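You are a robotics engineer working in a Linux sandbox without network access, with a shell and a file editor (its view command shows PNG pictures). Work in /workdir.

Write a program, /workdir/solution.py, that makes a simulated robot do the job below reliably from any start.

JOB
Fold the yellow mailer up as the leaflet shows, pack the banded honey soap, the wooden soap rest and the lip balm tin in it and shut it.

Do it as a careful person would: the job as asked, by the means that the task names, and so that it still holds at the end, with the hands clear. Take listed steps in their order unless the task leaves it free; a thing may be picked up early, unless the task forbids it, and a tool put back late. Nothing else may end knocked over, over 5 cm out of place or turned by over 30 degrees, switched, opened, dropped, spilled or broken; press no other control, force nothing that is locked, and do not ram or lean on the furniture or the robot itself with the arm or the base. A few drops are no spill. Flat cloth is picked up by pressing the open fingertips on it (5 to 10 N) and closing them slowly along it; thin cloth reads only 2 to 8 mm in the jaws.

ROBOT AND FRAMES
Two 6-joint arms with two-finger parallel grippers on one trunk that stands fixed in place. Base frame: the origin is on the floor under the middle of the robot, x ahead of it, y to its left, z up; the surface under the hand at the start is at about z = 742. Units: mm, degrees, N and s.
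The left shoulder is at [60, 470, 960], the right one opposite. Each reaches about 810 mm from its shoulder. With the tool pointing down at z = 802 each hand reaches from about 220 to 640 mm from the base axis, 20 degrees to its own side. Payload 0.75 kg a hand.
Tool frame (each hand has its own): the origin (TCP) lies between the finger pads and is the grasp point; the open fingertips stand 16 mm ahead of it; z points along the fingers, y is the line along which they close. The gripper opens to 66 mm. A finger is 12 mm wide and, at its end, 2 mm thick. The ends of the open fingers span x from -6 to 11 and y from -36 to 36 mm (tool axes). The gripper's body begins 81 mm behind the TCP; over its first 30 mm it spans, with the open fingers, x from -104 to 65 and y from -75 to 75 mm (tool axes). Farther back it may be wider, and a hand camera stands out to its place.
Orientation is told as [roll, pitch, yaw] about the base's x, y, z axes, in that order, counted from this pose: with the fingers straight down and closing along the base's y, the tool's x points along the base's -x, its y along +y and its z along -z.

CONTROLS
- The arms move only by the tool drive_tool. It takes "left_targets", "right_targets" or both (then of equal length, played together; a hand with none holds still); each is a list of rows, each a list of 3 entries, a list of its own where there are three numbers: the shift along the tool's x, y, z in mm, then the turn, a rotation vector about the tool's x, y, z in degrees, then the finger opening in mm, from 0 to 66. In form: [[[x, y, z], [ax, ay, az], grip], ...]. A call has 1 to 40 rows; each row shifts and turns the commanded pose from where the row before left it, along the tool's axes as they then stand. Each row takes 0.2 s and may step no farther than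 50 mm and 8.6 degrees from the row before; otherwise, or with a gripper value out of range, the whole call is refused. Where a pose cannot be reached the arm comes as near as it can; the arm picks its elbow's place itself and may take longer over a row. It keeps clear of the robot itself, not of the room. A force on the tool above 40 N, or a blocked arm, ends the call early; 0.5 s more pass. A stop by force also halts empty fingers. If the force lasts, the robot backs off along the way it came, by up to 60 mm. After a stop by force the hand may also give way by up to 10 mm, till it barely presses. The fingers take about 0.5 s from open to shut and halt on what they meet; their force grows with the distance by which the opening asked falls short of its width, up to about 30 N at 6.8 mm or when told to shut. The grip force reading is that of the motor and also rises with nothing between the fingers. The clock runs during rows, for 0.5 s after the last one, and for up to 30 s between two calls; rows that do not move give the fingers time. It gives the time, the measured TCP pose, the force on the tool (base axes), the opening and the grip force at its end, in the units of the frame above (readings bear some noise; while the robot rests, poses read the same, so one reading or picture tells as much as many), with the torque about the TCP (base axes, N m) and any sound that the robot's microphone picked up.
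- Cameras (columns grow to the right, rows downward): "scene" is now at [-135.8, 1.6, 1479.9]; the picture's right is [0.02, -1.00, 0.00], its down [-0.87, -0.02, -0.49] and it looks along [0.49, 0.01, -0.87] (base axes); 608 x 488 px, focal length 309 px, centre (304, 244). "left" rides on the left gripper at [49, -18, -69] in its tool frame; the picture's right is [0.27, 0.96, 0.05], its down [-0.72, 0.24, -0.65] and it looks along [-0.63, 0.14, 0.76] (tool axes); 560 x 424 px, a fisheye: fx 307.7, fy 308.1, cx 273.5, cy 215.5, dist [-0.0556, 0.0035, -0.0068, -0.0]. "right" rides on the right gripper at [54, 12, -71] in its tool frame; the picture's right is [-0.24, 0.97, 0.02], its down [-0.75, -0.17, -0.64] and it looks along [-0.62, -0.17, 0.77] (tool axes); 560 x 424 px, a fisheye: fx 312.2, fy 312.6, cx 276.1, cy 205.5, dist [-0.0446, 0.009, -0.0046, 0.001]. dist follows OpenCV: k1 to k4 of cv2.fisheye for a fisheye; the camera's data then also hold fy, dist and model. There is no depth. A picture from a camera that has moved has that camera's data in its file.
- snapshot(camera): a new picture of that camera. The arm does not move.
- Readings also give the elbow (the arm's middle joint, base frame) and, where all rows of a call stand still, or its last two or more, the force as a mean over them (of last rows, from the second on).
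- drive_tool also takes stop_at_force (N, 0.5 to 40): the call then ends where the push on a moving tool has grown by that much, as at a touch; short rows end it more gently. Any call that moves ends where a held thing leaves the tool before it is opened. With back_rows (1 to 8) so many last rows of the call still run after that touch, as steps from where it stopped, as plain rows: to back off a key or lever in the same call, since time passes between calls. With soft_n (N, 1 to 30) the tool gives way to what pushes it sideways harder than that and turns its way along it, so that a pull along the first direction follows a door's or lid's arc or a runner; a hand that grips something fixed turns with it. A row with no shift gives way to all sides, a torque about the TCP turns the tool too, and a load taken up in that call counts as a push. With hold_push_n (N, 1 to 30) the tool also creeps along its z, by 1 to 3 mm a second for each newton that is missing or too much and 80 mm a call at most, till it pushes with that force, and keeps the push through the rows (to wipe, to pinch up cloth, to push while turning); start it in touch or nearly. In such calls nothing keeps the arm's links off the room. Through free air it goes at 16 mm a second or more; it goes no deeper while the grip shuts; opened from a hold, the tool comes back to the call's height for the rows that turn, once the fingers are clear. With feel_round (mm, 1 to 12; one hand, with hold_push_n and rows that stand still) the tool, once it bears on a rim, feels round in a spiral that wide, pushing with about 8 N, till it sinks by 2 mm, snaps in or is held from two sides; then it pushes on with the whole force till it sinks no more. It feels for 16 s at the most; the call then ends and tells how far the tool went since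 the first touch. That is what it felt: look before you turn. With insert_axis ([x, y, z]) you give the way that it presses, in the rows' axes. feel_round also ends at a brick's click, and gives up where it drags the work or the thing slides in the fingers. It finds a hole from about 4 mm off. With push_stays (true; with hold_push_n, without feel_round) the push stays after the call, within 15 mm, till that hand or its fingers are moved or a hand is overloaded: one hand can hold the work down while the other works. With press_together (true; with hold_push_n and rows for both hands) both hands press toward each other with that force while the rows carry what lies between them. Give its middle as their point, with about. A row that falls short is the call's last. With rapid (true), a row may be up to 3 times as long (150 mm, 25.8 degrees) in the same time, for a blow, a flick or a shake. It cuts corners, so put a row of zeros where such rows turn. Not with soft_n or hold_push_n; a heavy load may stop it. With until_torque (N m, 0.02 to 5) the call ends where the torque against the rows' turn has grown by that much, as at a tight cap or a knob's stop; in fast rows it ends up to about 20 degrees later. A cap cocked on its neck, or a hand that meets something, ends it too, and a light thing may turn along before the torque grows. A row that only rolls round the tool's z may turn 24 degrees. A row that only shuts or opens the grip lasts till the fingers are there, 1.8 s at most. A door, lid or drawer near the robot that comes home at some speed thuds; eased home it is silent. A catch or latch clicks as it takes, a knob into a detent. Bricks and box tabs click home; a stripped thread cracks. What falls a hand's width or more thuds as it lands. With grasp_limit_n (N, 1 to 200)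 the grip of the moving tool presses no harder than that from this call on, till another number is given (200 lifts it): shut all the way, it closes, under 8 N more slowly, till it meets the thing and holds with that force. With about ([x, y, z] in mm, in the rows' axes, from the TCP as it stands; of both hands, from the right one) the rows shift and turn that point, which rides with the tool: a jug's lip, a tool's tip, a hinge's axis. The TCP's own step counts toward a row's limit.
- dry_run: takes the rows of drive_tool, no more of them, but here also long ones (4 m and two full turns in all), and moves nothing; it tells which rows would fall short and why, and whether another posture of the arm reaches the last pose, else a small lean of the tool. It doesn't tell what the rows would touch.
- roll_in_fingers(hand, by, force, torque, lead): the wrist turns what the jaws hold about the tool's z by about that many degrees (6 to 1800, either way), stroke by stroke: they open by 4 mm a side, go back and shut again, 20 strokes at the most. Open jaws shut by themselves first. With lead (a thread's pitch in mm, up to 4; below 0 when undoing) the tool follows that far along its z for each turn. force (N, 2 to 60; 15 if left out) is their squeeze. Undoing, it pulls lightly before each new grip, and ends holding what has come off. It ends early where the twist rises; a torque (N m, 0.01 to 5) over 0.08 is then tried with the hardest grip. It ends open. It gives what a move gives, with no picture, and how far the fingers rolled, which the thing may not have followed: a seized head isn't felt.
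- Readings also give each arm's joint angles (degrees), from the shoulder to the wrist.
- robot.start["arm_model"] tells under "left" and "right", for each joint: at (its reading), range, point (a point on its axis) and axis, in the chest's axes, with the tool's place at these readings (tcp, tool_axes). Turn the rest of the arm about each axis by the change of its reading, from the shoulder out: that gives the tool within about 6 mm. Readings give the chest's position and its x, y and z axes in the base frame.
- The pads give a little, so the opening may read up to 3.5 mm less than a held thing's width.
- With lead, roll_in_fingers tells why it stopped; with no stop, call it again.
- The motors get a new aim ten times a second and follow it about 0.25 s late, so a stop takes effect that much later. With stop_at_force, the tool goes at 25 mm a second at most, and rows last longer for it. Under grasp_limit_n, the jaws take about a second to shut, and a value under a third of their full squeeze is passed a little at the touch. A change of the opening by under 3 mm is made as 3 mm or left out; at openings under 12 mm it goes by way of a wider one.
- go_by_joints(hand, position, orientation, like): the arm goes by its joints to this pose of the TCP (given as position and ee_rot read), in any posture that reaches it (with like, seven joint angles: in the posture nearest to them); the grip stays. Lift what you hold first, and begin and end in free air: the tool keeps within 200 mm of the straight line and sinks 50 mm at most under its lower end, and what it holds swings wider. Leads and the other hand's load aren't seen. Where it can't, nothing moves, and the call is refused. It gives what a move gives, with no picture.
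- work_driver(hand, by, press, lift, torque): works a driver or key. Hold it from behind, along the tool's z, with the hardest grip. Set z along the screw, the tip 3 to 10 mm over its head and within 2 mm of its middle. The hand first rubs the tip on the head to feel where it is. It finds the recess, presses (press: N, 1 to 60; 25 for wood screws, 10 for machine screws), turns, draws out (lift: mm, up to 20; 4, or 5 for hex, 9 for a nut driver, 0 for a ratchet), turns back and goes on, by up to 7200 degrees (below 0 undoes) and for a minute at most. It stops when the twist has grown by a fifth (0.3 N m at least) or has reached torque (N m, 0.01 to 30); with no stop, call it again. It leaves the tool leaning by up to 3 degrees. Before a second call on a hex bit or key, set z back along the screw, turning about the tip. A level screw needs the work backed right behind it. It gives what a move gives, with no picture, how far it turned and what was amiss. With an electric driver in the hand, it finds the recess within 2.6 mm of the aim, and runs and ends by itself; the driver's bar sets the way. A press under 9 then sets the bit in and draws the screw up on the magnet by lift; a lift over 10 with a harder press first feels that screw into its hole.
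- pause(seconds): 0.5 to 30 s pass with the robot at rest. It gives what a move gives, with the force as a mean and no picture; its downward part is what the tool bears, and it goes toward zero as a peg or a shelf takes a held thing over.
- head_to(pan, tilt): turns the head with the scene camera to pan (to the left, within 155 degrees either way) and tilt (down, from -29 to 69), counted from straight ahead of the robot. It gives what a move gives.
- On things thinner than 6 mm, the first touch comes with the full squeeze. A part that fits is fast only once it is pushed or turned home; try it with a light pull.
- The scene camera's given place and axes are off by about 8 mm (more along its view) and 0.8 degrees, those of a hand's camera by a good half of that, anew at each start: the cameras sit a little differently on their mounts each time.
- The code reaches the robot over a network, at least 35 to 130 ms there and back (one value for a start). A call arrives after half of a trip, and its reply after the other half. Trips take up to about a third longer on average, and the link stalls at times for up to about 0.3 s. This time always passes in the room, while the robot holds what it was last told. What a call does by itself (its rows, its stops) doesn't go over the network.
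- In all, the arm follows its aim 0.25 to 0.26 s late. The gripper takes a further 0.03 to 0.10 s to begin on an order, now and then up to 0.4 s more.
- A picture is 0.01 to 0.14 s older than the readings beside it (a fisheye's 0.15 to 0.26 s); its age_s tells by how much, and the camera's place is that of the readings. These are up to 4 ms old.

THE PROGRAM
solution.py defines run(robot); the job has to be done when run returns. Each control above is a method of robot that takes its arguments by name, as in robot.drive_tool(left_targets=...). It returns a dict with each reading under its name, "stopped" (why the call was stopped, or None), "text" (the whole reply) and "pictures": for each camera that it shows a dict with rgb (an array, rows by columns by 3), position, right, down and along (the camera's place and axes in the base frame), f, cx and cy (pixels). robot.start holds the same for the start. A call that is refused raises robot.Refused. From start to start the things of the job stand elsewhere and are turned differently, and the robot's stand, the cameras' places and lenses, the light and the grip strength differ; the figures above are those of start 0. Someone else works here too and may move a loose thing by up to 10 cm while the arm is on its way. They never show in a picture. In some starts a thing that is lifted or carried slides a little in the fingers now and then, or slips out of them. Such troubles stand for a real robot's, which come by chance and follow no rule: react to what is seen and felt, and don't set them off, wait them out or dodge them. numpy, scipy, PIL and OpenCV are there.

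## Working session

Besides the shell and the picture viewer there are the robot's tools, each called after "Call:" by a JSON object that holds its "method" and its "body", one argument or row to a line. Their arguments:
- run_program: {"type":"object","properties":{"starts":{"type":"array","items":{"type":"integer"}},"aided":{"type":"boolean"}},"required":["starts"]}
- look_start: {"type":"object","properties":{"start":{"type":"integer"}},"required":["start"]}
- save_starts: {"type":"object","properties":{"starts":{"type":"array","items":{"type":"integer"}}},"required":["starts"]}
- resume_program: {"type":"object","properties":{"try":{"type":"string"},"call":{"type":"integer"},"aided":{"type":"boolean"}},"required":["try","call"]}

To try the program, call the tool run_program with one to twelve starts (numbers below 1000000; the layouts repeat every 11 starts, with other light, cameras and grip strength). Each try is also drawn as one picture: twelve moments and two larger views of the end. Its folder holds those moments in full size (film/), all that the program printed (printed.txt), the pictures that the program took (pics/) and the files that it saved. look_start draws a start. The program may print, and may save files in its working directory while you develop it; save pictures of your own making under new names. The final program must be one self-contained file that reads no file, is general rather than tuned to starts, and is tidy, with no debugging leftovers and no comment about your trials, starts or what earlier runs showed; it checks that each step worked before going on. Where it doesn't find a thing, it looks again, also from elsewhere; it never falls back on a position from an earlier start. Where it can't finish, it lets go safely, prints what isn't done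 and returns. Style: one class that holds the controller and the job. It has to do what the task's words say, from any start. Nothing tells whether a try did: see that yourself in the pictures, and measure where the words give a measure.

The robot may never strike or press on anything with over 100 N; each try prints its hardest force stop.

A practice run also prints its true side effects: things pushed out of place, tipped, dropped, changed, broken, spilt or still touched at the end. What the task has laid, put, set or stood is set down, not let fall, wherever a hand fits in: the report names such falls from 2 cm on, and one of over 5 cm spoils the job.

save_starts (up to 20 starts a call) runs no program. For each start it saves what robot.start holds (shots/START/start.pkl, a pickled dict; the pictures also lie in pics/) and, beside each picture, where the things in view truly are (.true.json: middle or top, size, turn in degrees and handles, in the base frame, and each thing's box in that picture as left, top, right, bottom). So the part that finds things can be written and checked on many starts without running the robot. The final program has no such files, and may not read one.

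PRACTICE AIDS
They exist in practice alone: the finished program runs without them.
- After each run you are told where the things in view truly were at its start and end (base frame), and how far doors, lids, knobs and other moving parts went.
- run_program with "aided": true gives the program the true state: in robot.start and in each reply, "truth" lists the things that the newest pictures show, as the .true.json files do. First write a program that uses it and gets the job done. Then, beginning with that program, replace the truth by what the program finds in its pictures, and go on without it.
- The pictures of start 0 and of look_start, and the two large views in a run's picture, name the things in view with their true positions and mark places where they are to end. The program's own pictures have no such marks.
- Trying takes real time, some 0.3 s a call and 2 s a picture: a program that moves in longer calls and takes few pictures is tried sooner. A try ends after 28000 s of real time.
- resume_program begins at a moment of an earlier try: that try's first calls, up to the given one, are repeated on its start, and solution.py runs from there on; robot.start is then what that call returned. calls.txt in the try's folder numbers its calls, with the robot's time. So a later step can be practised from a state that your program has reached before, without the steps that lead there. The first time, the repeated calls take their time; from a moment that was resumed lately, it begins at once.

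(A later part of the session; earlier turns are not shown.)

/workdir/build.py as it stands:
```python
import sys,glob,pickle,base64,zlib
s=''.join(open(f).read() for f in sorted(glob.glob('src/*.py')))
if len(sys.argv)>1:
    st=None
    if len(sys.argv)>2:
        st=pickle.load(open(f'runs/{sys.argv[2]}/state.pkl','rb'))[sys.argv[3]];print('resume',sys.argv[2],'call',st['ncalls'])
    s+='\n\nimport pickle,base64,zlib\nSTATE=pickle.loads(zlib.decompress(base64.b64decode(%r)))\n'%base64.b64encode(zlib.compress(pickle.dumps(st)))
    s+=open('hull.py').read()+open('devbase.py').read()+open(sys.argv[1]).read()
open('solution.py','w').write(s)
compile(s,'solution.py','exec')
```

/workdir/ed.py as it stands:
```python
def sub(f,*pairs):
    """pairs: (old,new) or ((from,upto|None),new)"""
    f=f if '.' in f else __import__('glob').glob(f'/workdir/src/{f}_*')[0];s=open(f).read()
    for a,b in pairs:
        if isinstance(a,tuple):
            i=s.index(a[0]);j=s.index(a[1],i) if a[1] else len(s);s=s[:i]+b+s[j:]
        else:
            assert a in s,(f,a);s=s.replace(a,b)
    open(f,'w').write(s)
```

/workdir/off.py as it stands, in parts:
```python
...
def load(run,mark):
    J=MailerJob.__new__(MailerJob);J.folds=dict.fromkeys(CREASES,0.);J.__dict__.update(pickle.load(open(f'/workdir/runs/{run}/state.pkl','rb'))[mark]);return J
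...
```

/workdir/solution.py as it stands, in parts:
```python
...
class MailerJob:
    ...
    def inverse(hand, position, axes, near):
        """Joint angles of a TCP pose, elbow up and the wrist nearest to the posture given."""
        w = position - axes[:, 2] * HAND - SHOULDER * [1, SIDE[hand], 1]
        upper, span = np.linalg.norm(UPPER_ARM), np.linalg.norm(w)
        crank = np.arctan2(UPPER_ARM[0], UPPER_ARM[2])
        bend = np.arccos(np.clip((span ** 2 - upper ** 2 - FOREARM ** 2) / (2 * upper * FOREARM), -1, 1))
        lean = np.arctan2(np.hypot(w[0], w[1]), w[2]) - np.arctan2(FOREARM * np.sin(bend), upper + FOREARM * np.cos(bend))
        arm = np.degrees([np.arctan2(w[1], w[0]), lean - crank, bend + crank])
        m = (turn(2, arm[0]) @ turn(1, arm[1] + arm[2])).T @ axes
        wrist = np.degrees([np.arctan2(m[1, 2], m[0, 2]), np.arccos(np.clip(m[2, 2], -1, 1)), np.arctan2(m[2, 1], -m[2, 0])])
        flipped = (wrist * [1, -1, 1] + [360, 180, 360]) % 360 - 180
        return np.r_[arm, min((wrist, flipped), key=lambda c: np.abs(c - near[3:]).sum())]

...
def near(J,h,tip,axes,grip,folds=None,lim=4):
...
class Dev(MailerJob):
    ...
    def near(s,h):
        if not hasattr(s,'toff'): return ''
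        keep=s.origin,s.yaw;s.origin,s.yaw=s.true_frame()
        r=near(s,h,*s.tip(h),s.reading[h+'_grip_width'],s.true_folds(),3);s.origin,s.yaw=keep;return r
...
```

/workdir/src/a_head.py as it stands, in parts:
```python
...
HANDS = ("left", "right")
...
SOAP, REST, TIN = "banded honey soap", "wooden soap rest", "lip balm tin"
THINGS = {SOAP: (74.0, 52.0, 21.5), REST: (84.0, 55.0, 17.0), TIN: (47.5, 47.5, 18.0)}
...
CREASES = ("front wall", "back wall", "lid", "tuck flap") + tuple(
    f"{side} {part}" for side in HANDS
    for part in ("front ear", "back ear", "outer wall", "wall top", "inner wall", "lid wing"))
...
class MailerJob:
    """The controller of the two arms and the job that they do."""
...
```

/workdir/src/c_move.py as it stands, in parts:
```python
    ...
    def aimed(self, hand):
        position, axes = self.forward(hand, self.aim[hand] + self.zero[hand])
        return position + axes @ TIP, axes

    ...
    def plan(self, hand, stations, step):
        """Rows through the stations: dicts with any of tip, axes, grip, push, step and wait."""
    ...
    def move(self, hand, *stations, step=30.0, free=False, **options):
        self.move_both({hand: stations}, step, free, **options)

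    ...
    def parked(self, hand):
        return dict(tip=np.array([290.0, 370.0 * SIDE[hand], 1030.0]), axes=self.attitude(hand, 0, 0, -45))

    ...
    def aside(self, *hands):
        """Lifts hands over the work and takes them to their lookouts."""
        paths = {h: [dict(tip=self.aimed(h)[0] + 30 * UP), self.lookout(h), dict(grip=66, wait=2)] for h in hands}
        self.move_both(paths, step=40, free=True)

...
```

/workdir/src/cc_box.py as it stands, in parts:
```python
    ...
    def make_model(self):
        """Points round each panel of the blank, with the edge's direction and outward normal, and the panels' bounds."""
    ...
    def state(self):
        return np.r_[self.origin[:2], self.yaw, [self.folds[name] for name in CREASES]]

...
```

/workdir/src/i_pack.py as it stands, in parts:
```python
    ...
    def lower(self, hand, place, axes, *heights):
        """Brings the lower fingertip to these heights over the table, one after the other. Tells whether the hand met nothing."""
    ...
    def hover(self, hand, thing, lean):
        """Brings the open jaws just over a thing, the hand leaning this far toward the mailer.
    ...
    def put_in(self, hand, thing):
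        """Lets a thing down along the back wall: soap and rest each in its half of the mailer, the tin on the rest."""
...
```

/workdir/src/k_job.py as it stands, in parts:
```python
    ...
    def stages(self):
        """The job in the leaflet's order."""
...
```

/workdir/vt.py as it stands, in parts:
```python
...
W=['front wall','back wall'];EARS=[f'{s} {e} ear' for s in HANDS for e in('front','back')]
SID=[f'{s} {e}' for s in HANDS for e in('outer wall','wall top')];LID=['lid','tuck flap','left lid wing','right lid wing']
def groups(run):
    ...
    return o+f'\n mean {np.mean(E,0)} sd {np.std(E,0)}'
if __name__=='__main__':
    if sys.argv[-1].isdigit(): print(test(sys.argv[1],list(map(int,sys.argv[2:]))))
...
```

Call:
{"method": "run_program", "body": {
  "starts": [120,127,1055,1004],
  "aided": true
}}

```text
start 120: the program ran to its end; ended at 1387 s after 598 calls; force stops 0; side effects: none; picture: runs/081_start120/film.png
truly, at the start (base frame, mm): yellow mailer middle [368.0, 118.0, 733.0], turned -85.0 degrees; banded honey soap middle [434.0, 523.0, 742.0], turned 175.0 degrees; yellow mailer inside top [373.0, 118.0, 734.0], turned -85.0 degrees; wooden soap rest middle [546.0, -174.0, 740.0], turned -18.0 degrees; lip balm tin middle [383.0, -188.0, 741.0], turned -109.0 degrees; yellow mailer right front ear middle [297.0, -12.0, 733.0], turned to -0.0 degrees (shut 90.0, open 0.0); yellow mailer left outer wall middle [358.0, 248.0, 733.0], turned to -0.0 degrees (shut 90.0, open 0.0); yellow mailer left wall top middle [355.0, 279.0, 733.0], turned to 0.0 degrees (shut 90.0, open 0.0); yellow mailer left front ear middle [277.0, 235.0, 733.0], turned to -0.0 degrees (shut 90.0, open 0.0); yellow mailer right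 wall top middle [382.0, -43.0, 733.0], turned to 0.0 degrees (shut 90.0, open 0.0); yellow mailer right outer wall middle [379.0, -12.0, 733.0], turned to -0.0 degrees (shut 90.0, open 0.0); yellow mailer left inner wall middle [353.0, 310.0, 733.0], turned to 0.0 degrees (shut 90.0, open 0.0); yellow mailer right inner wall middle [384.0, -73.0, 733.0], turned to 0.0 degrees (shut 90.0, open 0.0); yellow mailer left back ear middle [440.0, 248.0, 733.0], turned to 0.0 degrees (shut 90.0, open 0.0); yellow mailer front wall middle [286.0, 111.0, 733.0], turned to 0.0 degrees (shut 90.0, open 0.0); yellow mailer right back ear middle [460.0, 2.0, 733.0], turned to 0.0 degrees (shut 90.0, open 0.0)
truly, at the end (base frame, mm): yellow mailer right wall top middle [358.0, -97.0, 788.0], turned to 90.5 degrees (shut 90.0, open 0.0); yellow mailer left wall top middle [371.0, 102.0, 788.0], turned to 92.6 degrees (shut 90.0, open 0.0); yellow mailer right outer wall middle [358.0, -100.0, 761.0], turned to 89.5 degrees (shut 90.0, open 0.0); yellow mailer left outer wall middle [372.0, 105.0, 761.0], turned to 89.5 degrees (shut 90.0, open 0.0); yellow mailer right inner wall middle [358.0, -93.0, 761.0], turned to 88.7 degrees (shut 90.0, open 0.0); yellow mailer left inner wall middle [371.0, 98.0, 761.0], turned to 86.6 degrees (shut 90.0, open 0.0); yellow mailer lid middle [365.0, 3.0, 786.0], turned to 91.5 degrees (shut 90.0, open 0.0); yellow mailer front wall middle [309.0, 7.0, 760.0], turned to 89.4 degrees (shut 90.0, open 0.0); kitchen roll middle [292.0, 665.0, 846.0], turned -111.0 degrees; surface cleaner bottle middle [724.0, -278.0, 844.0], turned 138.0 degrees; charcoal soap middle [383.0, -277.0, 476.0], turned -87.0 degrees; carrot soap middle [381.0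, -222.0, 476.0], turned -89.0 degrees; lavender soap middle [386.0, -332.0, 476.0], turned -85.0 degrees
truly, parts that move: yellow mailer right front ear turns from 90 (shut) to 0 (open) degrees: -0 at the start, -75.1 to 172 on the way, 89.5 at the end; yellow mailer left outer wall turns from 90 (shut) to 0 (open) degrees: -0 at the start, -1.8 to 90.5 on the way, 89.5 at the end; yellow mailer left wall top turns from 90 (shut) to 0 (open) degrees: 0 at the start, 0 to 98.3 on the way, 92.6 at the end; yellow mailer left front ear turns from 90 (shut) to 0 (open) degrees: -0 at the start, -75.1 to 172 on the way, 89.5 at the end; yellow mailer right wall top turns from 90 (shut) to 0 (open) degrees: 0 at the start, 0 to 98.1 on the way, 90.5 at the end; yellow mailer right outer wall turns from 90 (shut) to 0 (open) degrees: -0 at the start, -0.4 to 90.6 on the way, 89.5 at the end; yellow mailer left inner wall turns from 90 (shut) to 0 (open) degrees: 0 at the start, 0 to 107.4 on the way, 86.6 at the end; yellow mailer right inner wall turns from 90 (shut) to 0 (open) degrees: 0 at the start, 0 to 110.2 on the way, 88.7 at the end

start 127: the program ran to its end; ended at 1220 s after 526 calls; force stops 0; side effects: none; picture: runs/081_start127/film.png
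truly, at the start (base frame, mm): yellow mailer middle [333.0, 129.0, 747.0], turned -94.0 degrees; banded honey soap middle [392.0, 418.0, 756.0], turned 119.0 degrees; yellow mailer inside top [337.0, 128.0, 748.0], turned -94.0 degrees; wooden soap rest middle [506.0, -208.0, 754.0], turned 25.0 degrees; lip balm tin middle [343.0, -194.0, 754.0], turned -85.0 degrees; yellow mailer left outer wall middle [342.0, 258.0, 747.0], turned to -0.0 degrees (shut 90.0, open 0.0); yellow mailer left wall top middle [344.0, 290.0, 747.0], turned to 0.0 degrees (shut 90.0, open 0.0); yellow mailer left back ear middle [425.0, 244.0, 747.0], turned to 0.0 degrees (shut 90.0, open 0.0); yellow mailer right inner wall middle [320.0, -64.0, 747.0], turned to 0.0 degrees (shut 90.0, open 0.0); yellow mailer left inner wall middle [346.0, 322.0, 747.0], turned to 0.0 degrees (shut 90.0, open 0.0); yellow mailer left front ear middle [257.0, 255.0, 747.0], turned to -0.0 degrees (shut 90.0, open 0.0); yellow mailer right wall top middle [322.0, -33.0, 747.0], turned to 0.0 degrees (shut 90.0, open 0.0); yellow mailer back wall middle [418.0, 123.0, 747.0], turned to -0.0 degrees (shut 90.0, open 0.0); yellow mailer right outer wall middle [325.0, 0.0, 747.0], turned to -0.0 degrees (shut 90.0, open 0.0); yellow mailer front wall middle [248.0, 134.0, 747.0], turned to 0.0 degrees (shut 90.0, open 0.0); yellow mailer left lid wing middle [510.0, 227.0, 747.0], turned to 0.0 degrees (shut 90.0, open 0.0)
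truly, at the end (base frame, mm): yellow mailer right wall top middle [379.0, -95.0, 805.0], turned to 92.0 degrees (shut 90.0, open 0.0); yellow mailer left wall top middle [377.0, 99.0, 804.0], turned to 93.5 degrees (shut 90.0, open 0.0); yellow mailer right outer wall middle [380.0, -99.0, 776.0], turned to 89.5 degrees (shut 90.0, open 0.0); yellow mailer left outer wall middle [377.0, 102.0, 776.0], turned to 89.5 degrees (shut 90.0, open 0.0); yellow mailer right inner wall middle [379.0, -91.0, 776.0], turned to 87.3 degrees (shut 90.0, open 0.0); yellow mailer left inner wall middle [377.0, 95.0, 776.0], turned to 85.8 degrees (shut 90.0, open 0.0); yellow mailer lid middle [379.0, 2.0, 802.0], turned to 91.1 degrees (shut 90.0, open 0.0); yellow mailer front wall middle [321.0, 1.0, 775.0], turned to 89.1 degrees (shut 90.0, open 0.0); soda crystals tub middle [633.0, -362.0, 801.0], turned 115.0 degrees; kitchen roll middle [406.0, 653.0, 860.0], turned -84.0 degrees
truly, parts that move: yellow mailer left outer wall turns from 90 (shut) to 0 (open) degrees: -0 at the start, -1.9 to 90.5 on the way, 89.5 at the end; yellow mailer left wall top turns from 90 (shut) to 0 (open) degrees: 0 at the start, 0 to 99.2 on the way, 93.5 at the end; yellow mailer left back ear turns from 90 (shut) to 0 (open) degrees: 0 at the start, -0.1 to 172 on the way, 89.5 at the end; yellow mailer right inner wall turns from 90 (shut) to 0 (open) degrees: 0 at the start, 0 to 109.3 on the way, 87.3 at the end; yellow mailer left inner wall turns from 90 (shut) to 0 (open) degrees: 0 at the start, 0 to 100.2 on the way, 85.8 at the end; yellow mailer left front ear turns from 90 (shut) to 0 (open) degrees: -0 at the start, -74.3 to 172 on the way, 89.5 at the end; yellow mailer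 right wall top turns from 90 (shut) to 0 (open) degrees: 0 at the start, 0 to 98.2 on the way, 92 at the end; yellow mailer back wall turns from 90 (shut) to 0 (open) degrees: -0 at the start, -0 to 136.8 on the way, 91.3 at the end

start 1055: the program ran to its end; ended at 1312 s after 575 calls; force stops 0; side effects: none; picture: runs/081_start1055/film.png
truly, at the start (base frame, mm): yellow mailer middle [368.0, 118.0, 733.0], turned -85.0 degrees; banded honey soap middle [434.0, 524.0, 742.0], turned 175.0 degrees; yellow mailer inside top [372.0, 119.0, 734.0], turned -85.0 degrees; wooden soap rest middle [546.0, -174.0, 740.0], turned -18.0 degrees; lip balm tin middle [383.0, -188.0, 741.0], turned -109.0 degrees; yellow mailer right inner wall middle [384.0, -73.0, 733.0], turned to 0.0 degrees (shut 90.0, open 0.0); yellow mailer right wall top middle [382.0, -43.0, 733.0], turned to 0.0 degrees (shut 90.0, open 0.0); yellow mailer right outer wall middle [379.0, -12.0, 733.0], turned to -0.0 degrees (shut 90.0, open 0.0); yellow mailer right front ear middle [297.0, -12.0, 733.0], turned to -0.0 degrees (shut 90.0, open 0.0); yellow mailer left outer wall middle [358.0, 248.0, 733.0], turned to -0.0 degrees (shut 90.0, open 0.0); yellow mailer left wall top middle [355.0, 279.0, 733.0], turned to 0.0 degrees (shut 90.0, open 0.0); yellow mailer left inner wall middle [353.0, 310.0, 733.0], turned to 0.0 degrees (shut 90.0, open 0.0); yellow mailer left back ear middle [440.0, 248.0, 733.0], turned to 0.0 degrees (shut 90.0, open 0.0); yellow mailer left front ear middle [277.0, 235.0, 733.0], turned to -0.0 degrees (shut 90.0, open 0.0); yellow mailer right back ear middle [460.0, 2.0, 733.0], turned to 0.0 degrees (shut 90.0, open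 0.0); yellow mailer back wall middle [451.0, 125.0, 733.0], turned to -0.0 degrees (shut 90.0, open 0.0)
truly, at the end (base frame, mm): yellow mailer right wall top middle [360.0, -95.0, 788.0], turned to 92.6 degrees (shut 90.0, open 0.0); yellow mailer left wall top middle [357.0, 104.0, 788.0], turned to 93.1 degrees (shut 90.0, open 0.0); yellow mailer right outer wall middle [360.0, -98.0, 761.0], turned to 89.5 degrees (shut 90.0, open 0.0); yellow mailer left outer wall middle [357.0, 108.0, 761.0], turned to 89.5 degrees (shut 90.0, open 0.0); yellow mailer right inner wall middle [360.0, -91.0, 761.0], turned to 86.6 degrees (shut 90.0, open 0.0); yellow mailer left inner wall middle [357.0, 101.0, 760.0], turned to 86.2 degrees (shut 90.0, open 0.0); yellow mailer right lid wing middle [360.0, -84.0, 766.0], turned to 97.7 degrees (shut 90.0, open 0.0); yellow mailer lid middle [358.0, 5.0, 786.0], turned to 91.1 degrees (shut 90.0, open 0.0); yellow mailer front wall middle [302.0, 4.0, 760.0], turned to 89.1 degrees (shut 90.0, open 0.0); kitchen roll middle [292.0, 665.0, 846.0], turned -111.0 degrees; surface cleaner bottle middle [724.0, -278.0, 844.0], turned 138.0 degrees; charcoal soap middle [383.0, -277.0, 476.0], turned -87.0 degrees; carrot soap middle [381.0, -222.0, 476.0], turned -89.0 degrees; lavender soap middle [386.0, -332.0, 476.0], turned -85.0 degrees
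truly, parts that move: yellow mailer right inner wall turns from 90 (shut) to 0 (open) degrees: 0 at the start, 0 to 99.6 on the way, 86.6 at the end; yellow mailer right wall top turns from 90 (shut) to 0 (open) degrees: 0 at the start, 0 to 99 on the way, 92.6 at the end; yellow mailer right outer wall turns from 90 (shut) to 0 (open) degrees: -0 at the start, -0 to 90.6 on the way, 89.5 at the end; yellow mailer right front ear turns from 90 (shut) to 0 (open) degrees: -0 at the start, -74.2 to 172 on the way, 89.5 at the end; yellow mailer left outer wall turns from 90 (shut) to 0 (open) degrees: -0 at the start, -2.2 to 90.5 on the way, 89.5 at the end; yellow mailer left wall top turns from 90 (shut) to 0 (open) degrees: 0 at the start, 0 to 98.9 on the way, 93.1 at the end; yellow mailer left inner wall turns from 90 (shut) to 0 (open) degrees: 0 at the start, 0 to 99.8 on the way, 86.2 at the end; yellow mailer left back ear turns from 90 (shut) to 0 (open) degrees: 0 at the start, -0.1 to 172 on the way, 89.5 at the end

start 1004: the program ran to its end; ended at 1191 s after 526 calls; force stops 0; side effects: none; picture: runs/081_start1004/film.png
truly, at the start (base frame, mm): yellow mailer middle [354.0, 41.0, 741.0], turned -91.0 degrees; banded honey soap middle [450.0, 353.0, 751.0], turned -13.0 degrees; yellow mailer inside top [359.0, 41.0, 742.0], turned -91.0 degrees; wooden soap rest middle [540.0, -209.0, 747.0], turned -3.0 degrees; lip balm tin middle [330.0, -267.0, 748.0], turned -117.0 degrees; yellow mailer left outer wall middle [356.0, 161.0, 741.0], turned to -0.0 degrees (shut 90.0, open 0.0); yellow mailer left wall top middle [356.0, 191.0, 741.0], turned to 0.0 degrees (shut 90.0, open 0.0); yellow mailer left front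 ear middle [274.0, 156.0, 741.0], turned to -0.0 degrees (shut 90.0, open 0.0); yellow mailer right inner wall middle [353.0, -140.0, 741.0], turned to 0.0 degrees (shut 90.0, open 0.0); yellow mailer left inner wall middle [356.0, 221.0, 741.0], turned to 0.0 degrees (shut 90.0, open 0.0); yellow mailer left back ear middle [438.0, 154.0, 741.0], turned to 0.0 degrees (shut 90.0, open 0.0); yellow mailer right wall top middle [353.0, -110.0, 741.0], turned to 0.0 degrees (shut 90.0, open 0.0); yellow mailer front wall middle [271.0, 42.0, 741.0], turned to 0.0 degrees (shut 90.0, open 0.0); yellow mailer right outer wall middle [353.0, -80.0, 741.0], turned to -0.0 degrees (shut 90.0, open 0.0); yellow mailer back wall middle [438.0, 40.0, 741.0], turned to -0.0 degrees (shut 90.0, open 0.0); yellow mailer right front ear middle [271.0, -73.0, 741.0], turned to -0.0 degrees (shut 90.0, open 0.0)
truly, at the end (base frame, mm): yellow mailer right wall top middle [363.0, -95.0, 795.0], turned to 88.5 degrees (shut 90.0, open 0.0); yellow mailer left wall top middle [386.0, 84.0, 794.0], turned to 93.2 degrees (shut 90.0, open 0.0); yellow mailer right outer wall middle [363.0, -98.0, 768.0], turned to 89.5 degrees (shut 90.0, open 0.0); yellow mailer left outer wall middle [387.0, 87.0, 768.0], turned to 89.5 degrees (shut 90.0, open 0.0); yellow mailer right inner wall middle [364.0, -91.0, 768.0], turned to 90.8 degrees (shut 90.0, open 0.0); yellow mailer left inner wall middle [386.0, 80.0, 768.0], turned to 86.0 degrees (shut 90.0, open 0.0); yellow mailer lid middle [375.0, -6.0, 792.0], turned to 91.3 degrees (shut 90.0, open 0.0); yellow mailer front wall middle [319.0, 2.0, 767.0], turned to 89.3 degrees (shut 90.0, open 0.0); kitchen roll middle [717.0, -378.0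, 854.0], turned 3.0 degrees
truly, parts that move: yellow mailer left outer wall turns from 90 (shut) to 0 (open) degrees: -0 at the start, -2.1 to 90.6 on the way, 89.5 at the end; yellow mailer left wall top turns from 90 (shut) to 0 (open) degrees: 0 at the start, 0 to 99.1 on the way, 93.2 at the end; yellow mailer left front ear turns from 90 (shut) to 0 (open) degrees: -0 at the start, -70.9 to 172 on the way, 89.5 at the end; yellow mailer right inner wall turns from 90 (shut) to 0 (open) degrees: 0 at the start, 0 to 104.6 on the way, 90.8 at the end; yellow mailer left inner wall turns from 90 (shut) to 0 (open) degrees: 0 at the start, 0 to 106.5 on the way, 86 at the end; yellow mailer left back ear turns from 90 (shut) to 0 (open) degrees: 0 at the start, -0.2 to 172 on the way, 89.5 at the end; yellow mailer right wall top turns from 90 (shut) to 0 (open) degrees: 0 at the start, 0 to 98.1 on the way, 88.5 at the end; yellow mailer front wall turns from 90 (shut) to 0 (open) degrees: 0 at the start, -22.2 to 160.6 on the way, 89.3 at the end
```

```bash
cd /workdir && python3 build.py; ./q 4 150 12; ./s 081_start120 10 10 150 | head -22
```

```text
## 081_start1004
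-1: SURVEY [348.4 43.4 739.6] 0 [188.1 113. 54.2] [-5.6 2.4 -1.4]
-1: SURVEY [382.4 5. 739.3] -1 [188.4 113.2 54.2] [-5.6 3. -1.7]
7: 290 loc a0.79 393,1,1 fw80 bw64 low47 row44 rwt9 VERR fw80/89
9: 330 loc a0.54 382,2,-4 fw88 bw92 row41 rwt8 VERR [0.5 5.2 0.2]
16: DONE 17 {'left lid wing': 99, 'right lid wing': 100}
## 081_start1055
-1: SURVEY [375.4 113.1 731.5] 4 [205.1 110.7 55.5] [6.4 -4.9 -1.5]
-1: RETRY drawing the blank into place
-1: SURVEY [384.2 2. 731.8] 0 [205.3 111. 55.6] [6.2 -5. -1.2]
1: RETRY folding the front wall
10: !! 398 drive_tool ['left hand out of reach, approached as far as the arm can: row 28 (row 28: joint 4 at its end (1 is at the shoulder); short by 
10: 398 HINDERED carry: L[-21 362 34] m[0 0 0] F[1 -1 -3] g50:33 <d405/PLAT 9> R[-79 -376 299] m[0 0 0] F[3 1 2] g66:0 <> 
10: 398 HINDERED: a hand was stopped on its way
10: RETRY packing the banded honey soap
16: DONE 17 {'left lid wing': 99, 'right lid wing': 98}
## 081_start120
-1: SURVEY [375.4 113.6 731.6] 4 [205.4 110.8 55.6] [7.4 -4.4 -1.4]
-1: RETRY drawing the blank into place
-1: SURVEY [384.2 0. 731.8] 0 [205.3 110.8 55.6] [7.2 -4. -1.2]
1: RETRY folding the front wall
10: !! 397 drive_tool ['left hand out of reach, approached as far as the arm can: row 29 (row 29: joint 4 at its end (1 is at the shoulder); short by 
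10: 397 HINDERED carry: L[-32 364 34] m[0 0 0] F[-1 1 -3] g50:21 <> R[-66 -378 300] m[0 0 0] F[2 1 0] g66:0 <> 
10: 397 HINDERED: a hand was stopped on its way
10: RETRY packing the banded honey soap
16: 571 loc a0.83 371,-1,-5 lid85 VERR lid85/91
16: 575 loc a0.95 370,0,-4 lid99 tf100 VERR lid99/91
16: RETRY shutting the lid
16: 584 loc a0.82 371,-1,-5 lid85 VERR lid85/92
## 081_start127
-1: SURVEY [329.4 127.6 742.9] -4 [201.8 113.1 58.5] [-4.6 0.4 -4.1]
-1: RETRY drawing the blank into place
-1: SURVEY [388.8 0.7 743. ] 0 [201.4 113. 58.5] [-4.2 -2.3 -4. ]
1: RETRY folding the front wall
16: DONE 17 {'left lid wing': 98, 'right lid wing': 100}
>> 10 pack the banded honey soap
377 loc a0.90 374,0,-3 lid0
385 pin soap 0.75>0.87 [444. 518.] y-5 w53 err[2.8 -1. ] y0 w51.0
388 pin soap 0.87>0.86 [444. 518.] y-5 w53 err[2.8 -1. ] y0 w51.0
393 lower: L[45 520 13] m[1 -1 -1] F[0 0 0] g66:0 
394 lower: L[45 520 4] m[0 -1 -1] F[-1 0 2] g66:0 
395 pick: L[44 520 3] m[0 -1 -2] F[-1 0 0] g50:22 
396 pick: L[43 521 15] m[-1 0 0] F[1 1 -3] g50:22 
 !! 397 drive_tool ['left hand out of reach, approached as far as the arm can: row 29 (row 29: joint 4 at its end (1 is at the shoulder); short by 9.0
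397 HINDERED carry: L[-32 364 34] m[0 0 0] F[-1 1 -3] g50:21 R[-66 -378 300] m[0 0 0] F[2 1 0] g66:0 
 apart (638, 'rail', 'd405')
397 HINDERED: a hand was stopped on its way
While packing the banded honey soap: a hand was stopped on its way.
398 go_safely: L[-21 359 12] m[11 -5 9] F[-1 0 4] g51:22 
399 go_safely: L[-21 359 12] m[11 -5 9] F[-1 0 1] g66:0 
400 back_off: L[-12 355 22] m[9 -4 10] F[-1 1 -3] g66:0 
401 back_off: R[-68 -382 300] m[-1 -4 0] F[2 -1 0] g66:0 
402 back_off: R[-59 -381 397] m[0 0 -3] F[-1 0 -2] g66:0 
403 back_off: R[-24 -265 394] m[2 1 -6] F[-2 -2 -2] g66:0 
407 back_off: L[1 356 133] m[5 1 11] F[2 -1 -1] g66:0 
408 back_off: L[-49 267 226] m[4 4 11] F[1 0 -2] g66:0 
413 loc a0.84 374,0,-3 lid0
```

```bash
cd /workdir && cat > ct.py <<'E'
from off import *
import io,contextlib
from multiprocessing import Pool
class C(Rec):
    def move_both(s,st,step=30.,free=False,**o):
        for h,P in st.items():
            s.aims[h]=[s.aim[h]];s.grip[h]=s.plan(h,P,step)[-1][1];s.Q+=[(s.tag,q) for q in s.aims[h]]
    def holding(s,h): return True
    def set_down(s,*a): pass
    def pinpoint(s,h,t): return t
def one(c):
    name,x,y,yaw=c;J=C(376,0,(205,111,56),z=738,yaw=-3,folds={n:(0 if n in('lid','tuck flap') or 'wing' in n else 90) for n in CREASES});J.model=J.make_model();J.Q=[];J.packed={SOAP:35,REST:-35}
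    h=HANDS[y<0];J.tag='x';J.move(h,J.parked(h));J.Q=[];t=dict(name=name,place=np.array([x,y],float),yaw=yaw,score=1,size=np.array(THINGS[name]))
    J.tag='hover';J.hover(h,t,0);J.lower(h,t['place'],J.aimed(h)[1],5,15);J.tag='put';J.put_in(h,t)
    r=[]
    for tag in('hover','put'):
        q=np.array([q for g,q in J.Q if g==tag]);r+=[q[:,4].min(),np.abs(q[:,3]).max(),np.abs(q[:,5]).max(),np.abs(np.diff(q,axis=0)).max()]
    return r
if __name__=='__main__':
    X=(260,310,360,420,500,570);YAW=range(0,180,30)
    for name,Y in((SOAP,(260,350,440,530,610)),(REST,(-200,-300,-400,-470))):
        R=np.array(Pool(2).map(one,[(name,x,y,w) for x in X for y in Y for w in YAW])).reshape(len(X),len(Y),len(YAW),2,4)
        print(name,Y,'per cell: bad hover/bad put (min q5 hover, put)')
        bad=(R[...,0]<5)|(R[...,1]>150)|(R[...,2]>174)|(R[...,3]>60)
        for i,x in enumerate(X): print(x,*['%d/%d(%3d %3d)'%(*bad[i,j].sum(0),*R[i,j,:,:,0].min(0)) for j in range(len(Y))])
E
python3 ct.py
```

```text
banded honey soap (260, 350, 440, 530, 610) per cell: bad hover/bad put (min q5 hover, put)
260 0/0( 19  21) 0/0( 10  12) 1/0(  2   5) 2/0(  4   7) 0/0(  6   9)
310 0/0( 21  23) 0/0( 13  15) 0/0(  7  10) 0/0(  9  11) 0/0( 14  17)
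360 0/0( 22  23) 0/0( 17  19) 0/0( 17  19) 0/0( 14  16) 0/0( 18  20)
420 0/0( 29  23) 0/0( 23  23) 0/0( 24  23) 0/0( 21  22) 0/0( 23  20)
500 0/0( 38  23) 0/0( 32  23) 0/0( 33  23) 0/0( 32  23) 0/0( 33  22)
570 0/0( 48  23) 0/0( 42  23) 0/0( 43  23) 0/0( 42  23) 0/0( 43  23)
wooden soap rest (-200, -300, -400, -470) per cell: bad hover/bad put (min q5 hover, put)
260 0/0( 25  25) 0/0( 15  17) 0/0(  5   8) 1/1(  1 -25)
310 0/0( 22  23) 0/0( 17  19) 0/0(  9  12) 0/0( 11  13)
360 0/0( 25  25) 0/0( 21  23) 0/0( 14  16) 0/0( 16  18)
420 0/0( 35  25) 0/0( 26  25) 0/0( 21  23) 0/0( 23  24)
500 0/0( 43  25) 0/0( 35  25) 0/0( 30  25) 0/0( 32  24)
570 0/0( 54  25) 0/0( 45  25) 0/0( 44  25) 0/0( 42  25)
```

```bash
cd /workdir && cat > ft.py <<'E'
from ct import *
import collections
real=MailerJob.inverse;D=collections.Counter()
def spy(hand,p,a,near):
    q=real(hand,p,a,near);other=np.r_[q[:3],(q[3:]*[1,-1,1]+[360,180,360])%360-180]
    new=min((q,other),key=lambda c:np.abs(c-near)[3:5].sum())
    if new is not q: D[(TAG,'differs q4,5,6 %d %d %d'%tuple(20*np.round(q[3:]/20)))]+=1
    elif q[4]<0: D[(TAG,'neg')]+=1
    return q
MailerJob.inverse=staticmethod(spy)
for run in [d[5:] for d in sorted(glob.glob('runs/081*')+glob.glob('runs/071*'))]:
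    S=pickle.load(open(f'runs/{run}/state.pkl','rb'))
    for k in range(17):
        if str(k) not in S: continue
        TAG='init';J=C();J.__dict__.update({a:b for a,b in S[str(k)].items() if a not in('robot','reading')});J.model=J.make_model();J.Q=[];J.tag=''
        J.expect_card=lambda h:None;J.step=lambda w,act,done,**k:(act(),J.aside(*HANDS));J.interior=lambda:(0,0)
        T=pickle.load(open(f'runs/{run}/views.pkl','rb'))[30]['truth'] if k==10 else T if k>10 else None
        J.find=lambda n:dict(name=n,place=np.array(T[n]['centre'][:2])+J.toff[0][:2],yaw=T[n]['yaw'],score=1,size=np.array(THINGS[n]));J.pick=lambda h,t:(J.hover(h,t,0),J.lower(h,t['place'],J.aimed(h)[1],5,15))[0]
        TAG,act=list(J.stages())[1:][k];TAG=TAG+(' '+run[-4:] if 'pack' in TAG else '');act()
for k,v in D.items(): print(k,v)
E
python3 ft.py
```

```text
('fold in the right back ear', 'differs q4,5,6 -120 -20 40') 49
('fold in the left back ear', 'differs q4,5,6 100 -40 -40') 83
('fold in the left back ear', 'differs q4,5,6 120 -20 -20') 28
('fold in the left back ear', 'differs q4,5,6 100 -20 -20') 70
('fold in the left back ear', 'differs q4,5,6 120 -20 -40') 13
('fold in the right back ear', 'differs q4,5,6 -100 -40 40') 40
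('fold in the right back ear', 'differs q4,5,6 -120 -20 20') 12
('fold in the right back ear', 'differs q4,5,6 -100 -20 40') 23
('fold in the right back ear', 'differs q4,5,6 -100 -20 20') 7
('fold in the left back ear', 'differs q4,5,6 100 -40 -20') 18
('pack the banded honey soap rt43', 'differs q4,5,6 -160 -20 -60') 1
('pack the banded honey soap rt43', 'differs q4,5,6 -100 20 -60') 1
('pack the banded honey soap rt43', 'differs q4,5,6 -120 20 -60') 2
('pack the banded honey soap rt43', 'differs q4,5,6 -140 20 -40') 3
('pack the banded honey soap rt43', 'neg') 43
('pack the banded honey soap rt43', 'differs q4,5,6 140 20 0') 1
('pack the banded honey soap rt43', 'differs q4,5,6 140 20 20') 1
('pack the banded honey soap rt43', 'differs q4,5,6 120 20 20') 1
('pack the banded honey soap rt43', 'differs q4,5,6 100 20 40') 1
('pack the banded honey soap rt43', 'differs q4,5,6 -80 -20 -80') 1
('pack the banded honey soap rt43', 'differs q4,5,6 80 -20 -80') 2
('fold in the right back ear', 'differs q4,5,6 -120 -40 40') 1
('fold in the left back ear', 'differs q4,5,6 100 -20 -40') 2
('fold the right wing', 'differs q4,5,6 -80 -40 40') 50
('pack the banded honey soap 1055', 'differs q4,5,6 -160 -20 -60') 1
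('pack the banded honey soap 1055', 'differs q4,5,6 -100 20 -60') 1
('pack the banded honey soap 1055', 'differs q4,5,6 -120 20 -60') 2
('pack the banded honey soap 1055', 'differs q4,5,6 -140 20 -40') 2
('pack the banded honey soap 1055', 'neg') 44
('pack the banded honey soap 1055', 'differs q4,5,6 140 20 20') 1
('pack the banded honey soap 1055', 'differs q4,5,6 120 20 20') 1
('pack the banded honey soap 1055', 'differs q4,5,6 120 20 40') 1
('pack the banded honey soap 1055', 'differs q4,5,6 -80 -20 -80') 1
('pack the banded honey soap 1055', 'differs q4,5,6 80 -20 -80') 1
('pack the banded honey soap t120', 'differs q4,5,6 -160 -20 -60') 1
('pack the banded honey soap t120', 'differs q4,5,6 -100 20 -60') 1
('pack the banded honey soap t120', 'differs q4,5,6 -120 20 -60') 2
('pack the banded honey soap t120', 'differs q4,5,6 -140 20 -40') 3
('pack the banded honey soap t120', 'neg') 44
('pack the banded honey soap t120', 'differs q4,5,6 140 20 20') 2
('pack the banded honey soap t120', 'differs q4,5,6 120 20 40') 1
('pack the banded honey soap t120', 'differs q4,5,6 100 20 40') 1
('pack the banded honey soap t120', 'differs q4,5,6 -100 -20 -80') 1
('pack the banded honey soap t120', 'differs q4,5,6 80 -20 -80') 1
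```

```bash
cd /workdir && sed -i "s/    if new is not q: D\[.*/    if new is not q: D[(TAG,'lean %d'%(5*round(np.degrees(np.arccos(-a[2,2]))\/5)))]+=1/" ft.py && python3 ft.py | sort | tr '\n' ' '; ./s 081_start127 2 2 130 | head -14
```

```text
('fold in the left back ear', 'lean 30') 8 ('fold in the left back ear', 'lean 35') 54 ('fold in the left back ear', 'lean 40') 102 ('fold in the left back ear', 'lean 45') 50 ('fold in the right back ear', 'lean 35') 44 ('fold in the right back ear', 'lean 40') 67 ('fold in the right back ear', 'lean 45') 20 ('fold in the right back ear', 'lean 50') 1 ('fold the right wing', 'lean 60') 50 ('pack the banded honey soap 1055', 'lean 15') 1 ('pack the banded honey soap 1055', 'lean 25') 2 ('pack the banded honey soap 1055', 'lean 30') 6 ('pack the banded honey soap 1055', 'lean 35') 2 ('pack the banded honey soap 1055', 'neg') 44 ('pack the banded honey soap rt43', 'lean 15') 1 ('pack the banded honey soap rt43', 'lean 25') 2 ('pack the banded honey soap rt43', 'lean 30') 8 ('pack the banded honey soap rt43', 'lean 35') 3 ('pack the banded honey soap rt43', 'neg') 43 ('pack the banded honey soap t120', 'lean 15') 1 ('pack the banded honey soap t120', 'lean 25') 2 ('pack the banded honey soap t120', 'lean 30') 7 ('pack the banded honey soap t120', 'lean 35') 3 ('pack the banded honey soap t120', 'neg') 44 >> 2 fold in the right back ear
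231 hold: L[34 40 4] m[4 -2 0] F[0 0 18] g0:26 <rail90/lid 0,rail90/llw -1,fp0/base 0,fm0/base 0> box[5 0 0] y-2 bw=62
233 loc a0.82 405,20,-2 fw85 bw62
235 _back_ear: R[35 -100 31] m[3 -2 0] F[2 0 -2] g0:23 <fp0/rbe -1,fm6/rbe -1> box[0 -2 0] y-1 rbe=94
236 _back_ear: R[56 -66 18] m[3 -3 2] F[-4 -2 2] g0:22 <fp0/rbe 0,fm0/rbe 0> box[0 -2 0] y-1 bw=52 rbe=172
237 _back_ear: R[26 -141 103] m[0 -1 -1] F[0 0 -2] g0:23 box[0 -2 0] y-1 bw=59 rbe=91
242 loc a0.87 406,19,-2 fw87 bw59 rbe94
```

```bash
cd /workdir && python3 - <<'E'
from ed import sub
sub('b',('''elbow up and the wrist nearest to the posture given."""''','''elbow up and the wrist nearest to the posture given.

        With the tool pointing about down its roll is not counted, so that a wide roll does not flip the wrist."""'''),
('''        return np.r_[arm, min((wrist, flipped), key=lambda c: np.abs(c - near[3:]).sum())]''','''        counted = 2 if axes[2, 2] < -0.95 else 3
        return np.r_[arm, min((wrist, flipped), key=lambda c: np.abs(c - near[3:])[:counted].sum())]'''))
s=open('src/ee_things.py').read();open('src/ee_things.py','w').write(s.rstrip('\n')+'\n'+('' if open('src/f_fold.py').read().startswith('\n') else '\n'))
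E
python3 ft.py | sort | tr '\n' ' '; echo; python3 ct.py | head -5; python3 build.py; cp solution.py final_v3.py; python3 -c "import solution"; diff final_v2.py final_v3.py | grep -c '^[<>]'; grep -n -B3 "holding and shifting" solution.py | cut -c1-60
```

```text
('fold in the left back ear', 'lean 30') 8 ('fold in the left back ear', 'lean 35') 54 ('fold in the left back ear', 'lean 40') 102 ('fold in the left back ear', 'lean 45') 50 ('fold in the right back ear', 'lean 35') 44 ('fold in the right back ear', 'lean 40') 67 ('fold in the right back ear', 'lean 45') 20 ('fold in the right back ear', 'lean 50') 1 ('fold the right wing', 'lean 60') 50 
banded honey soap (260, 350, 440, 530, 610) per cell: bad hover/bad put (min q5 hover, put)
260 0/0( 19  21) 0/0( 10  12) 1/0(  2   5) 2/0(  4   7) 0/0(  6   9)
310 0/0( 21  23) 0/0( 13  15) 0/0(  7  10) 0/0(  9  11) 0/0( 14  17)
360 0/0( 22  23) 0/0( 17  19) 0/0( 17  19) 0/0( 14  16) 0/0( 18  20)
420 0/0( 29  23) 0/0( 23  23) 0/0( 24  23) 0/0( 21  22) 0/0( 23  20)
68
880-        yaws = [0] if name == TIN else thing["yaw"] + np
881-        return self.match_thing(name, view, thing["place
882-
883:    # --------------------------------------------------Exception ignored on flushing sys.stdout:
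BrokenPipeError: [Errno 32] Broken pipe
```

Call:
{"method": "run_program", "body": {
  "starts": [128,129,130,131,132,133,134,135,136,137,138]
}}

```text
start 128: the program ran to its end; ended at 1244 s after 515 calls; force stops 0; side effects: none; picture: runs/082_start128/film.png
truly, at the start (base frame, mm): yellow mailer middle [315.0, -46.0, 746.0], turned -92.0 degrees; banded honey soap middle [414.0, 356.0, 756.0], turned 8.0 degrees; yellow mailer inside top [320.0, -46.0, 747.0], turned -92.0 degrees; wooden soap rest middle [434.0, -347.0, 753.0], turned 163.0 degrees; lip balm tin middle [307.0, -301.0, 753.0], turned -76.0 degrees; yellow mailer right back ear middle [395.0, -175.0, 746.0], turned to 0.0 degrees (shut 90.0, open 0.0); yellow mailer right wall top middle [310.0, -214.0, 746.0], turned to 0.0 degrees (shut 90.0, open 0.0); yellow mailer right outer wall middle [311.0, -181.0, 746.0], turned to 0.0 degrees (shut 90.0, open 0.0); yellow mailer right inner wall middle [308.0, -246.0, 746.0], turned to 0.0 degrees (shut 90.0, open 0.0); yellow mailer right lid wing middle [480.0, -167.0, 746.0], turned to 0.0 degrees (shut 90.0, open 0.0); yellow mailer left outer wall middle [320.0, 89.0, 746.0], turned to -0.0 degrees (shut 90.0, open 0.0); yellow mailer right front ear middle [228.0, -169.0, 746.0], turned to -0.0 degrees (shut 90.0, open 0.0); yellow mailer left wall top middle [321.0, 122.0, 746.0], turned to 0.0 degrees (shut 90.0, open 0.0); yellow mailer left back ear middle [403.0, 77.0, 746.0], turned to 0.0 degrees (shut 90.0, open 0.0); yellow mailer left inner wall middle [322.0, 155.0, 746.0], turned to 0.0 degrees (shut 90.0, open 0.0); yellow mailer back wall middle [401.0, -49.0, 746.0], turned to -0.0 degrees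 (shut 90.0, open 0.0)
truly, at the end (base frame, mm): yellow mailer right wall top middle [369.0, -102.0, 805.0], turned to 92.9 degrees (shut 90.0, open 0.0); yellow mailer left wall top middle [372.0, 101.0, 805.0], turned to 93.6 degrees (shut 90.0, open 0.0); yellow mailer right outer wall middle [369.0, -106.0, 776.0], turned to 89.5 degrees (shut 90.0, open 0.0); yellow mailer left outer wall middle [372.0, 105.0, 776.0], turned to 89.6 degrees (shut 90.0, open 0.0); yellow mailer right inner wall middle [369.0, -99.0, 776.0], turned to 86.4 degrees (shut 90.0, open 0.0); yellow mailer right lid wing middle [370.0, -91.0, 781.0], turned to 98.7 degrees (shut 90.0, open 0.0); yellow mailer left inner wall middle [372.0, 98.0, 776.0], turned to 85.8 degrees (shut 90.0, open 0.0); yellow mailer lid middle [371.0, -1.0, 803.0], turned to 91.2 degrees (shut 90.0, open 0.0); yellow mailer front wall middle [315.0, 0.0, 775.0], turned to 89.1 degrees (shut 90.0, open 0.0)
truly, parts that move: yellow mailer right back ear turns from 90 (shut) to 0 (open) degrees: 0 at the start, 0 to 172 on the way, 89.5 at the end; yellow mailer right wall top turns from 90 (shut) to 0 (open) degrees: 0 at the start, 0 to 99.1 on the way, 92.9 at the end; yellow mailer right outer wall turns from 90 (shut) to 0 (open) degrees: 0 at the start, 0 to 90.6 on the way, 89.5 at the end; yellow mailer right inner wall turns from 90 (shut) to 0 (open) degrees: 0 at the start, -0.1 to 107.2 on the way, 86.4 at the end; yellow mailer right lid wing turns from 90 (shut) to 0 (open) degrees: 0 at the start, 0 to 168.2 on the way, 98.7 at the end; yellow mailer left outer wall turns from 90 (shut) to 0 (open) degrees: -0 at the start, -2.3 to 90.5 on the way, 89.6 at the end; yellow mailer right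 front ear turns from 90 (shut) to 0 (open) degrees: -0 at the start, -76.1 to 172 on the way, 89.5 at the end; yellow mailer left wall top turns from 90 (shut) to 0 (open) degrees: 0 at the start, 0 to 99.2 on the way, 93.6 at the end
Not right yet after drawing the blank into place.
While folding the back wall: the card is not in the left hand's jaws.
Not right yet after folding the back wall.
Not right yet after folding the front wall.

start 129: the program ran to its end; ended at 1230 s after 542 calls; force stops 0; side effects: none; picture: runs/082_start129/film.png
truly, at the start (base frame, mm): yellow mailer middle [359.0, 61.0, 737.0], turned -83.0 degrees; banded honey soap middle [392.0, 392.0, 746.0], turned 99.0 degrees; yellow mailer inside top [363.0, 61.0, 739.0], turned -83.0 degrees; wooden soap rest middle [529.0, -192.0, 744.0], turned -116.0 degrees; lip balm tin middle [343.0, -193.0, 745.0], turned -103.0 degrees; yellow mailer left outer wall middle [345.0, 184.0, 737.0], turned to -0.0 degrees (shut 90.0, open 0.0); yellow mailer left wall top middle [341.0, 215.0, 737.0], turned to 0.0 degrees (shut 90.0, open 0.0); yellow mailer left back ear middle [426.0, 186.0, 737.0], turned to 0.0 degrees (shut 90.0, open 0.0); yellow mailer left inner wall middle [337.0, 246.0, 737.0], turned to 0.0 degrees (shut 90.0, open 0.0); yellow mailer right wall top middle [377.0, -94.0, 737.0], turned to 0.0 degrees (shut 90.0, open 0.0); yellow mailer right inner wall middle [381.0, -124.0, 737.0], turned to 0.0 degrees (shut 90.0, open 0.0); yellow mailer right outer wall middle [374.0, -63.0, 737.0], turned to -0.0 degrees (shut 90.0, open 0.0); yellow mailer right front ear middle [292.0, -65.0, 737.0], turned to -0.0 degrees (shut 90.0, open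 0.0); yellow mailer left front ear middle [265.0, 167.0, 737.0], turned to -0.0 degrees (shut 90.0, open 0.0); yellow mailer right back ear middle [453.0, -46.0, 737.0], turned to 0.0 degrees (shut 90.0, open 0.0); yellow mailer left lid wing middle [509.0, 184.0, 737.0], turned to 0.0 degrees (shut 90.0, open 0.0)
truly, at the end (base frame, mm): yellow mailer right wall top middle [370.0, -96.0, 793.0], turned to 92.5 degrees (shut 90.0, open 0.0); yellow mailer left wall top middle [388.0, 90.0, 793.0], turned to 93.3 degrees (shut 90.0, open 0.0); yellow mailer right outer wall middle [370.0, -99.0, 765.0], turned to 89.5 degrees (shut 90.0, open 0.0); yellow mailer right inner wall middle [370.0, -92.0, 765.0], turned to 86.7 degrees (shut 90.0, open 0.0); yellow mailer left outer wall middle [389.0, 93.0, 765.0], turned to 89.5 degrees (shut 90.0, open 0.0); yellow mailer left inner wall middle [388.0, 86.0, 765.0], turned to 85.9 degrees (shut 90.0, open 0.0); yellow mailer lid middle [380.0, -3.0, 791.0], turned to 91.5 degrees (shut 90.0, open 0.0); yellow mailer front wall middle [325.0, 2.0, 765.0], turned to 89.4 degrees (shut 90.0, open 0.0); kitchen roll middle [664.0, -332.0, 851.0], turned -89.0 degrees; mailer leaflet middle [679.0, 371.0, 868.0], turned -70.0 degrees
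truly, parts that move: yellow mailer left outer wall turns from 90 (shut) to 0 (open) degrees: -0 at the start, -2.1 to 90.5 on the way, 89.5 at the end; yellow mailer left wall top turns from 90 (shut) to 0 (open) degrees: 0 at the start, 0 to 98.7 on the way, 93.3 at the end; yellow mailer left back ear turns from 90 (shut) to 0 (open) degrees: 0 at the start, -0.1 to 172 on the way, 89.5 at the end; yellow mailer left inner wall turns from 90 (shut) to 0 (open) degrees: 0 at the start, 0 to 109.9 on the way, 85.9 at the end; yellow mailer right wall top turns from 90 (shut) to 0 (open) degrees: 0 at the start, 0 to 98.2 on the way, 92.5 at the end; yellow mailer right inner wall turns from 90 (shut) to 0 (open) degrees: 0 at the start, 0 to 109.2 on the way, 86.7 at the end; yellow mailer right outer wall turns from 90 (shut) to 0 (open) degrees: -0 at the start, -0.3 to 90.5 on the way, 89.5 at the end; yellow mailer right front ear turns from 90 (shut) to 0 (open) degrees: -0 at the start, -73.9 to 172 on the way, 89.5 at the end
Not right yet after folding the front wall.
While packing the wooden soap rest: a thing slipped out of the fingers.
Not right yet after packing the wooden soap rest.

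start 130: the program ran to its end; ended at 40 s after 24 calls; force stops 1, the hardest at 45 N; side effects: none; picture: runs/082_start130/film.png
truly, at the start (base frame, mm): yellow mailer middle [364.0, 71.0, 732.0], turned -77.0 degrees; banded honey soap middle [410.0, 439.0, 742.0], turned 116.0 degrees; yellow mailer inside top [368.0, 72.0, 734.0], turned -77.0 degrees; wooden soap rest middle [544.0, -169.0, 740.0], turned -102.0 degrees; lip balm tin middle [427.0, -184.0, 739.0], turned -75.0 degrees; yellow mailer left outer wall middle [334.0, 205.0, 732.0], turned to -0.0 degrees (shut 90.0, open 0.0); yellow mailer left wall top middle [326.0, 238.0, 732.0], turned to 0.0 degrees (shut 90.0, open 0.0); yellow mailer left back ear middle [419.0, 214.0, 732.0], turned to 0.0 degrees (shut 90.0, open 0.0); yellow mailer left inner wall middle [319.0, 271.0, 732.0], turned to 0.0 degrees (shut 90.0, open 0.0); yellow mailer left front ear middle [253.0, 177.0, 732.0], turned to -0.0 degrees (shut 90.0, open 0.0); yellow mailer left lid wing middle [505.0, 224.0, 732.0], turned to 0.0 degrees (shut 90.0, open 0.0); yellow mailer back wall middle [448.0, 90.0, 732.0], turned to -0.0 degrees (shut 90.0, open 0.0); yellow mailer right front ear middle [310.0, -72.0, 732.0], turned to -0.0 degrees (shut 90.0, open 0.0); yellow mailer right wall top middle [402.0, -96.0, 732.0], turned to 0.0 degrees (shut 90.0, open 0.0); yellow mailer right outer wall middle [395.0, -63.0, 732.0], turned to 0.0 degrees (shut 90.0, open 0.0); yellow mailer right inner wall middle [410.0, -129.0, 732.0], turned to 0.0 degrees (shut 90.0, open 0.0)
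truly, at the end (base frame, mm): yellow mailer middle [368.0, 74.0, 732.0], turned -76.0 degrees; banded honey soap middle [410.0, 439.0, 742.0], turned 116.0 degrees; yellow mailer inside top [372.0, 74.0, 734.0], turned -76.0 degrees; wooden soap rest middle [544.0, -169.0, 740.0], turned -102.0 degrees; lip balm tin middle [427.0, -184.0, 739.0], turned -75.0 degrees; yellow mailer left inner wall middle [320.0, 273.0, 733.0], turned to 0.0 degrees (shut 90.0, open 0.0); yellow mailer left wall top middle [328.0, 240.0, 732.0], turned to 0.7 degrees (shut 90.0, open 0.0); yellow mailer right inner wall middle [417.0, -126.0, 732.0], turned to 0.0 degrees (shut 90.0, open 0.0); yellow mailer right front ear middle [316.0, -70.0, 732.0], turned to 0.0 degrees (shut 90.0, open 0.0); yellow mailer right wall top middle [409.0, -93.0, 732.0], turned to 0.1 degrees (shut 90.0, open 0.0); yellow mailer left outer wall middle [336.0, 207.0, 732.0], turned to -0.0 degrees (shut 90.0, open 0.0); yellow mailer left back ear middle [420.0, 217.0, 732.0], turned to 0.0 degrees (shut 90.0, open 0.0); yellow mailer right outer wall middle [401.0, -60.0, 732.0], turned to 0.0 degrees (shut 90.0, open 0.0); yellow mailer left front ear middle [256.0, 177.0, 732.0], turned to 0.0 degrees (shut 90.0, open 0.0); yellow mailer left lid wing middle [507.0, 228.0, 732.0], turned to 0.0 degrees (shut 90.0, open 0.0); yellow mailer right back ear middle [481.0, -30.0, 732.0], turned to 0.0 degrees (shut 90.0, open 0.0)
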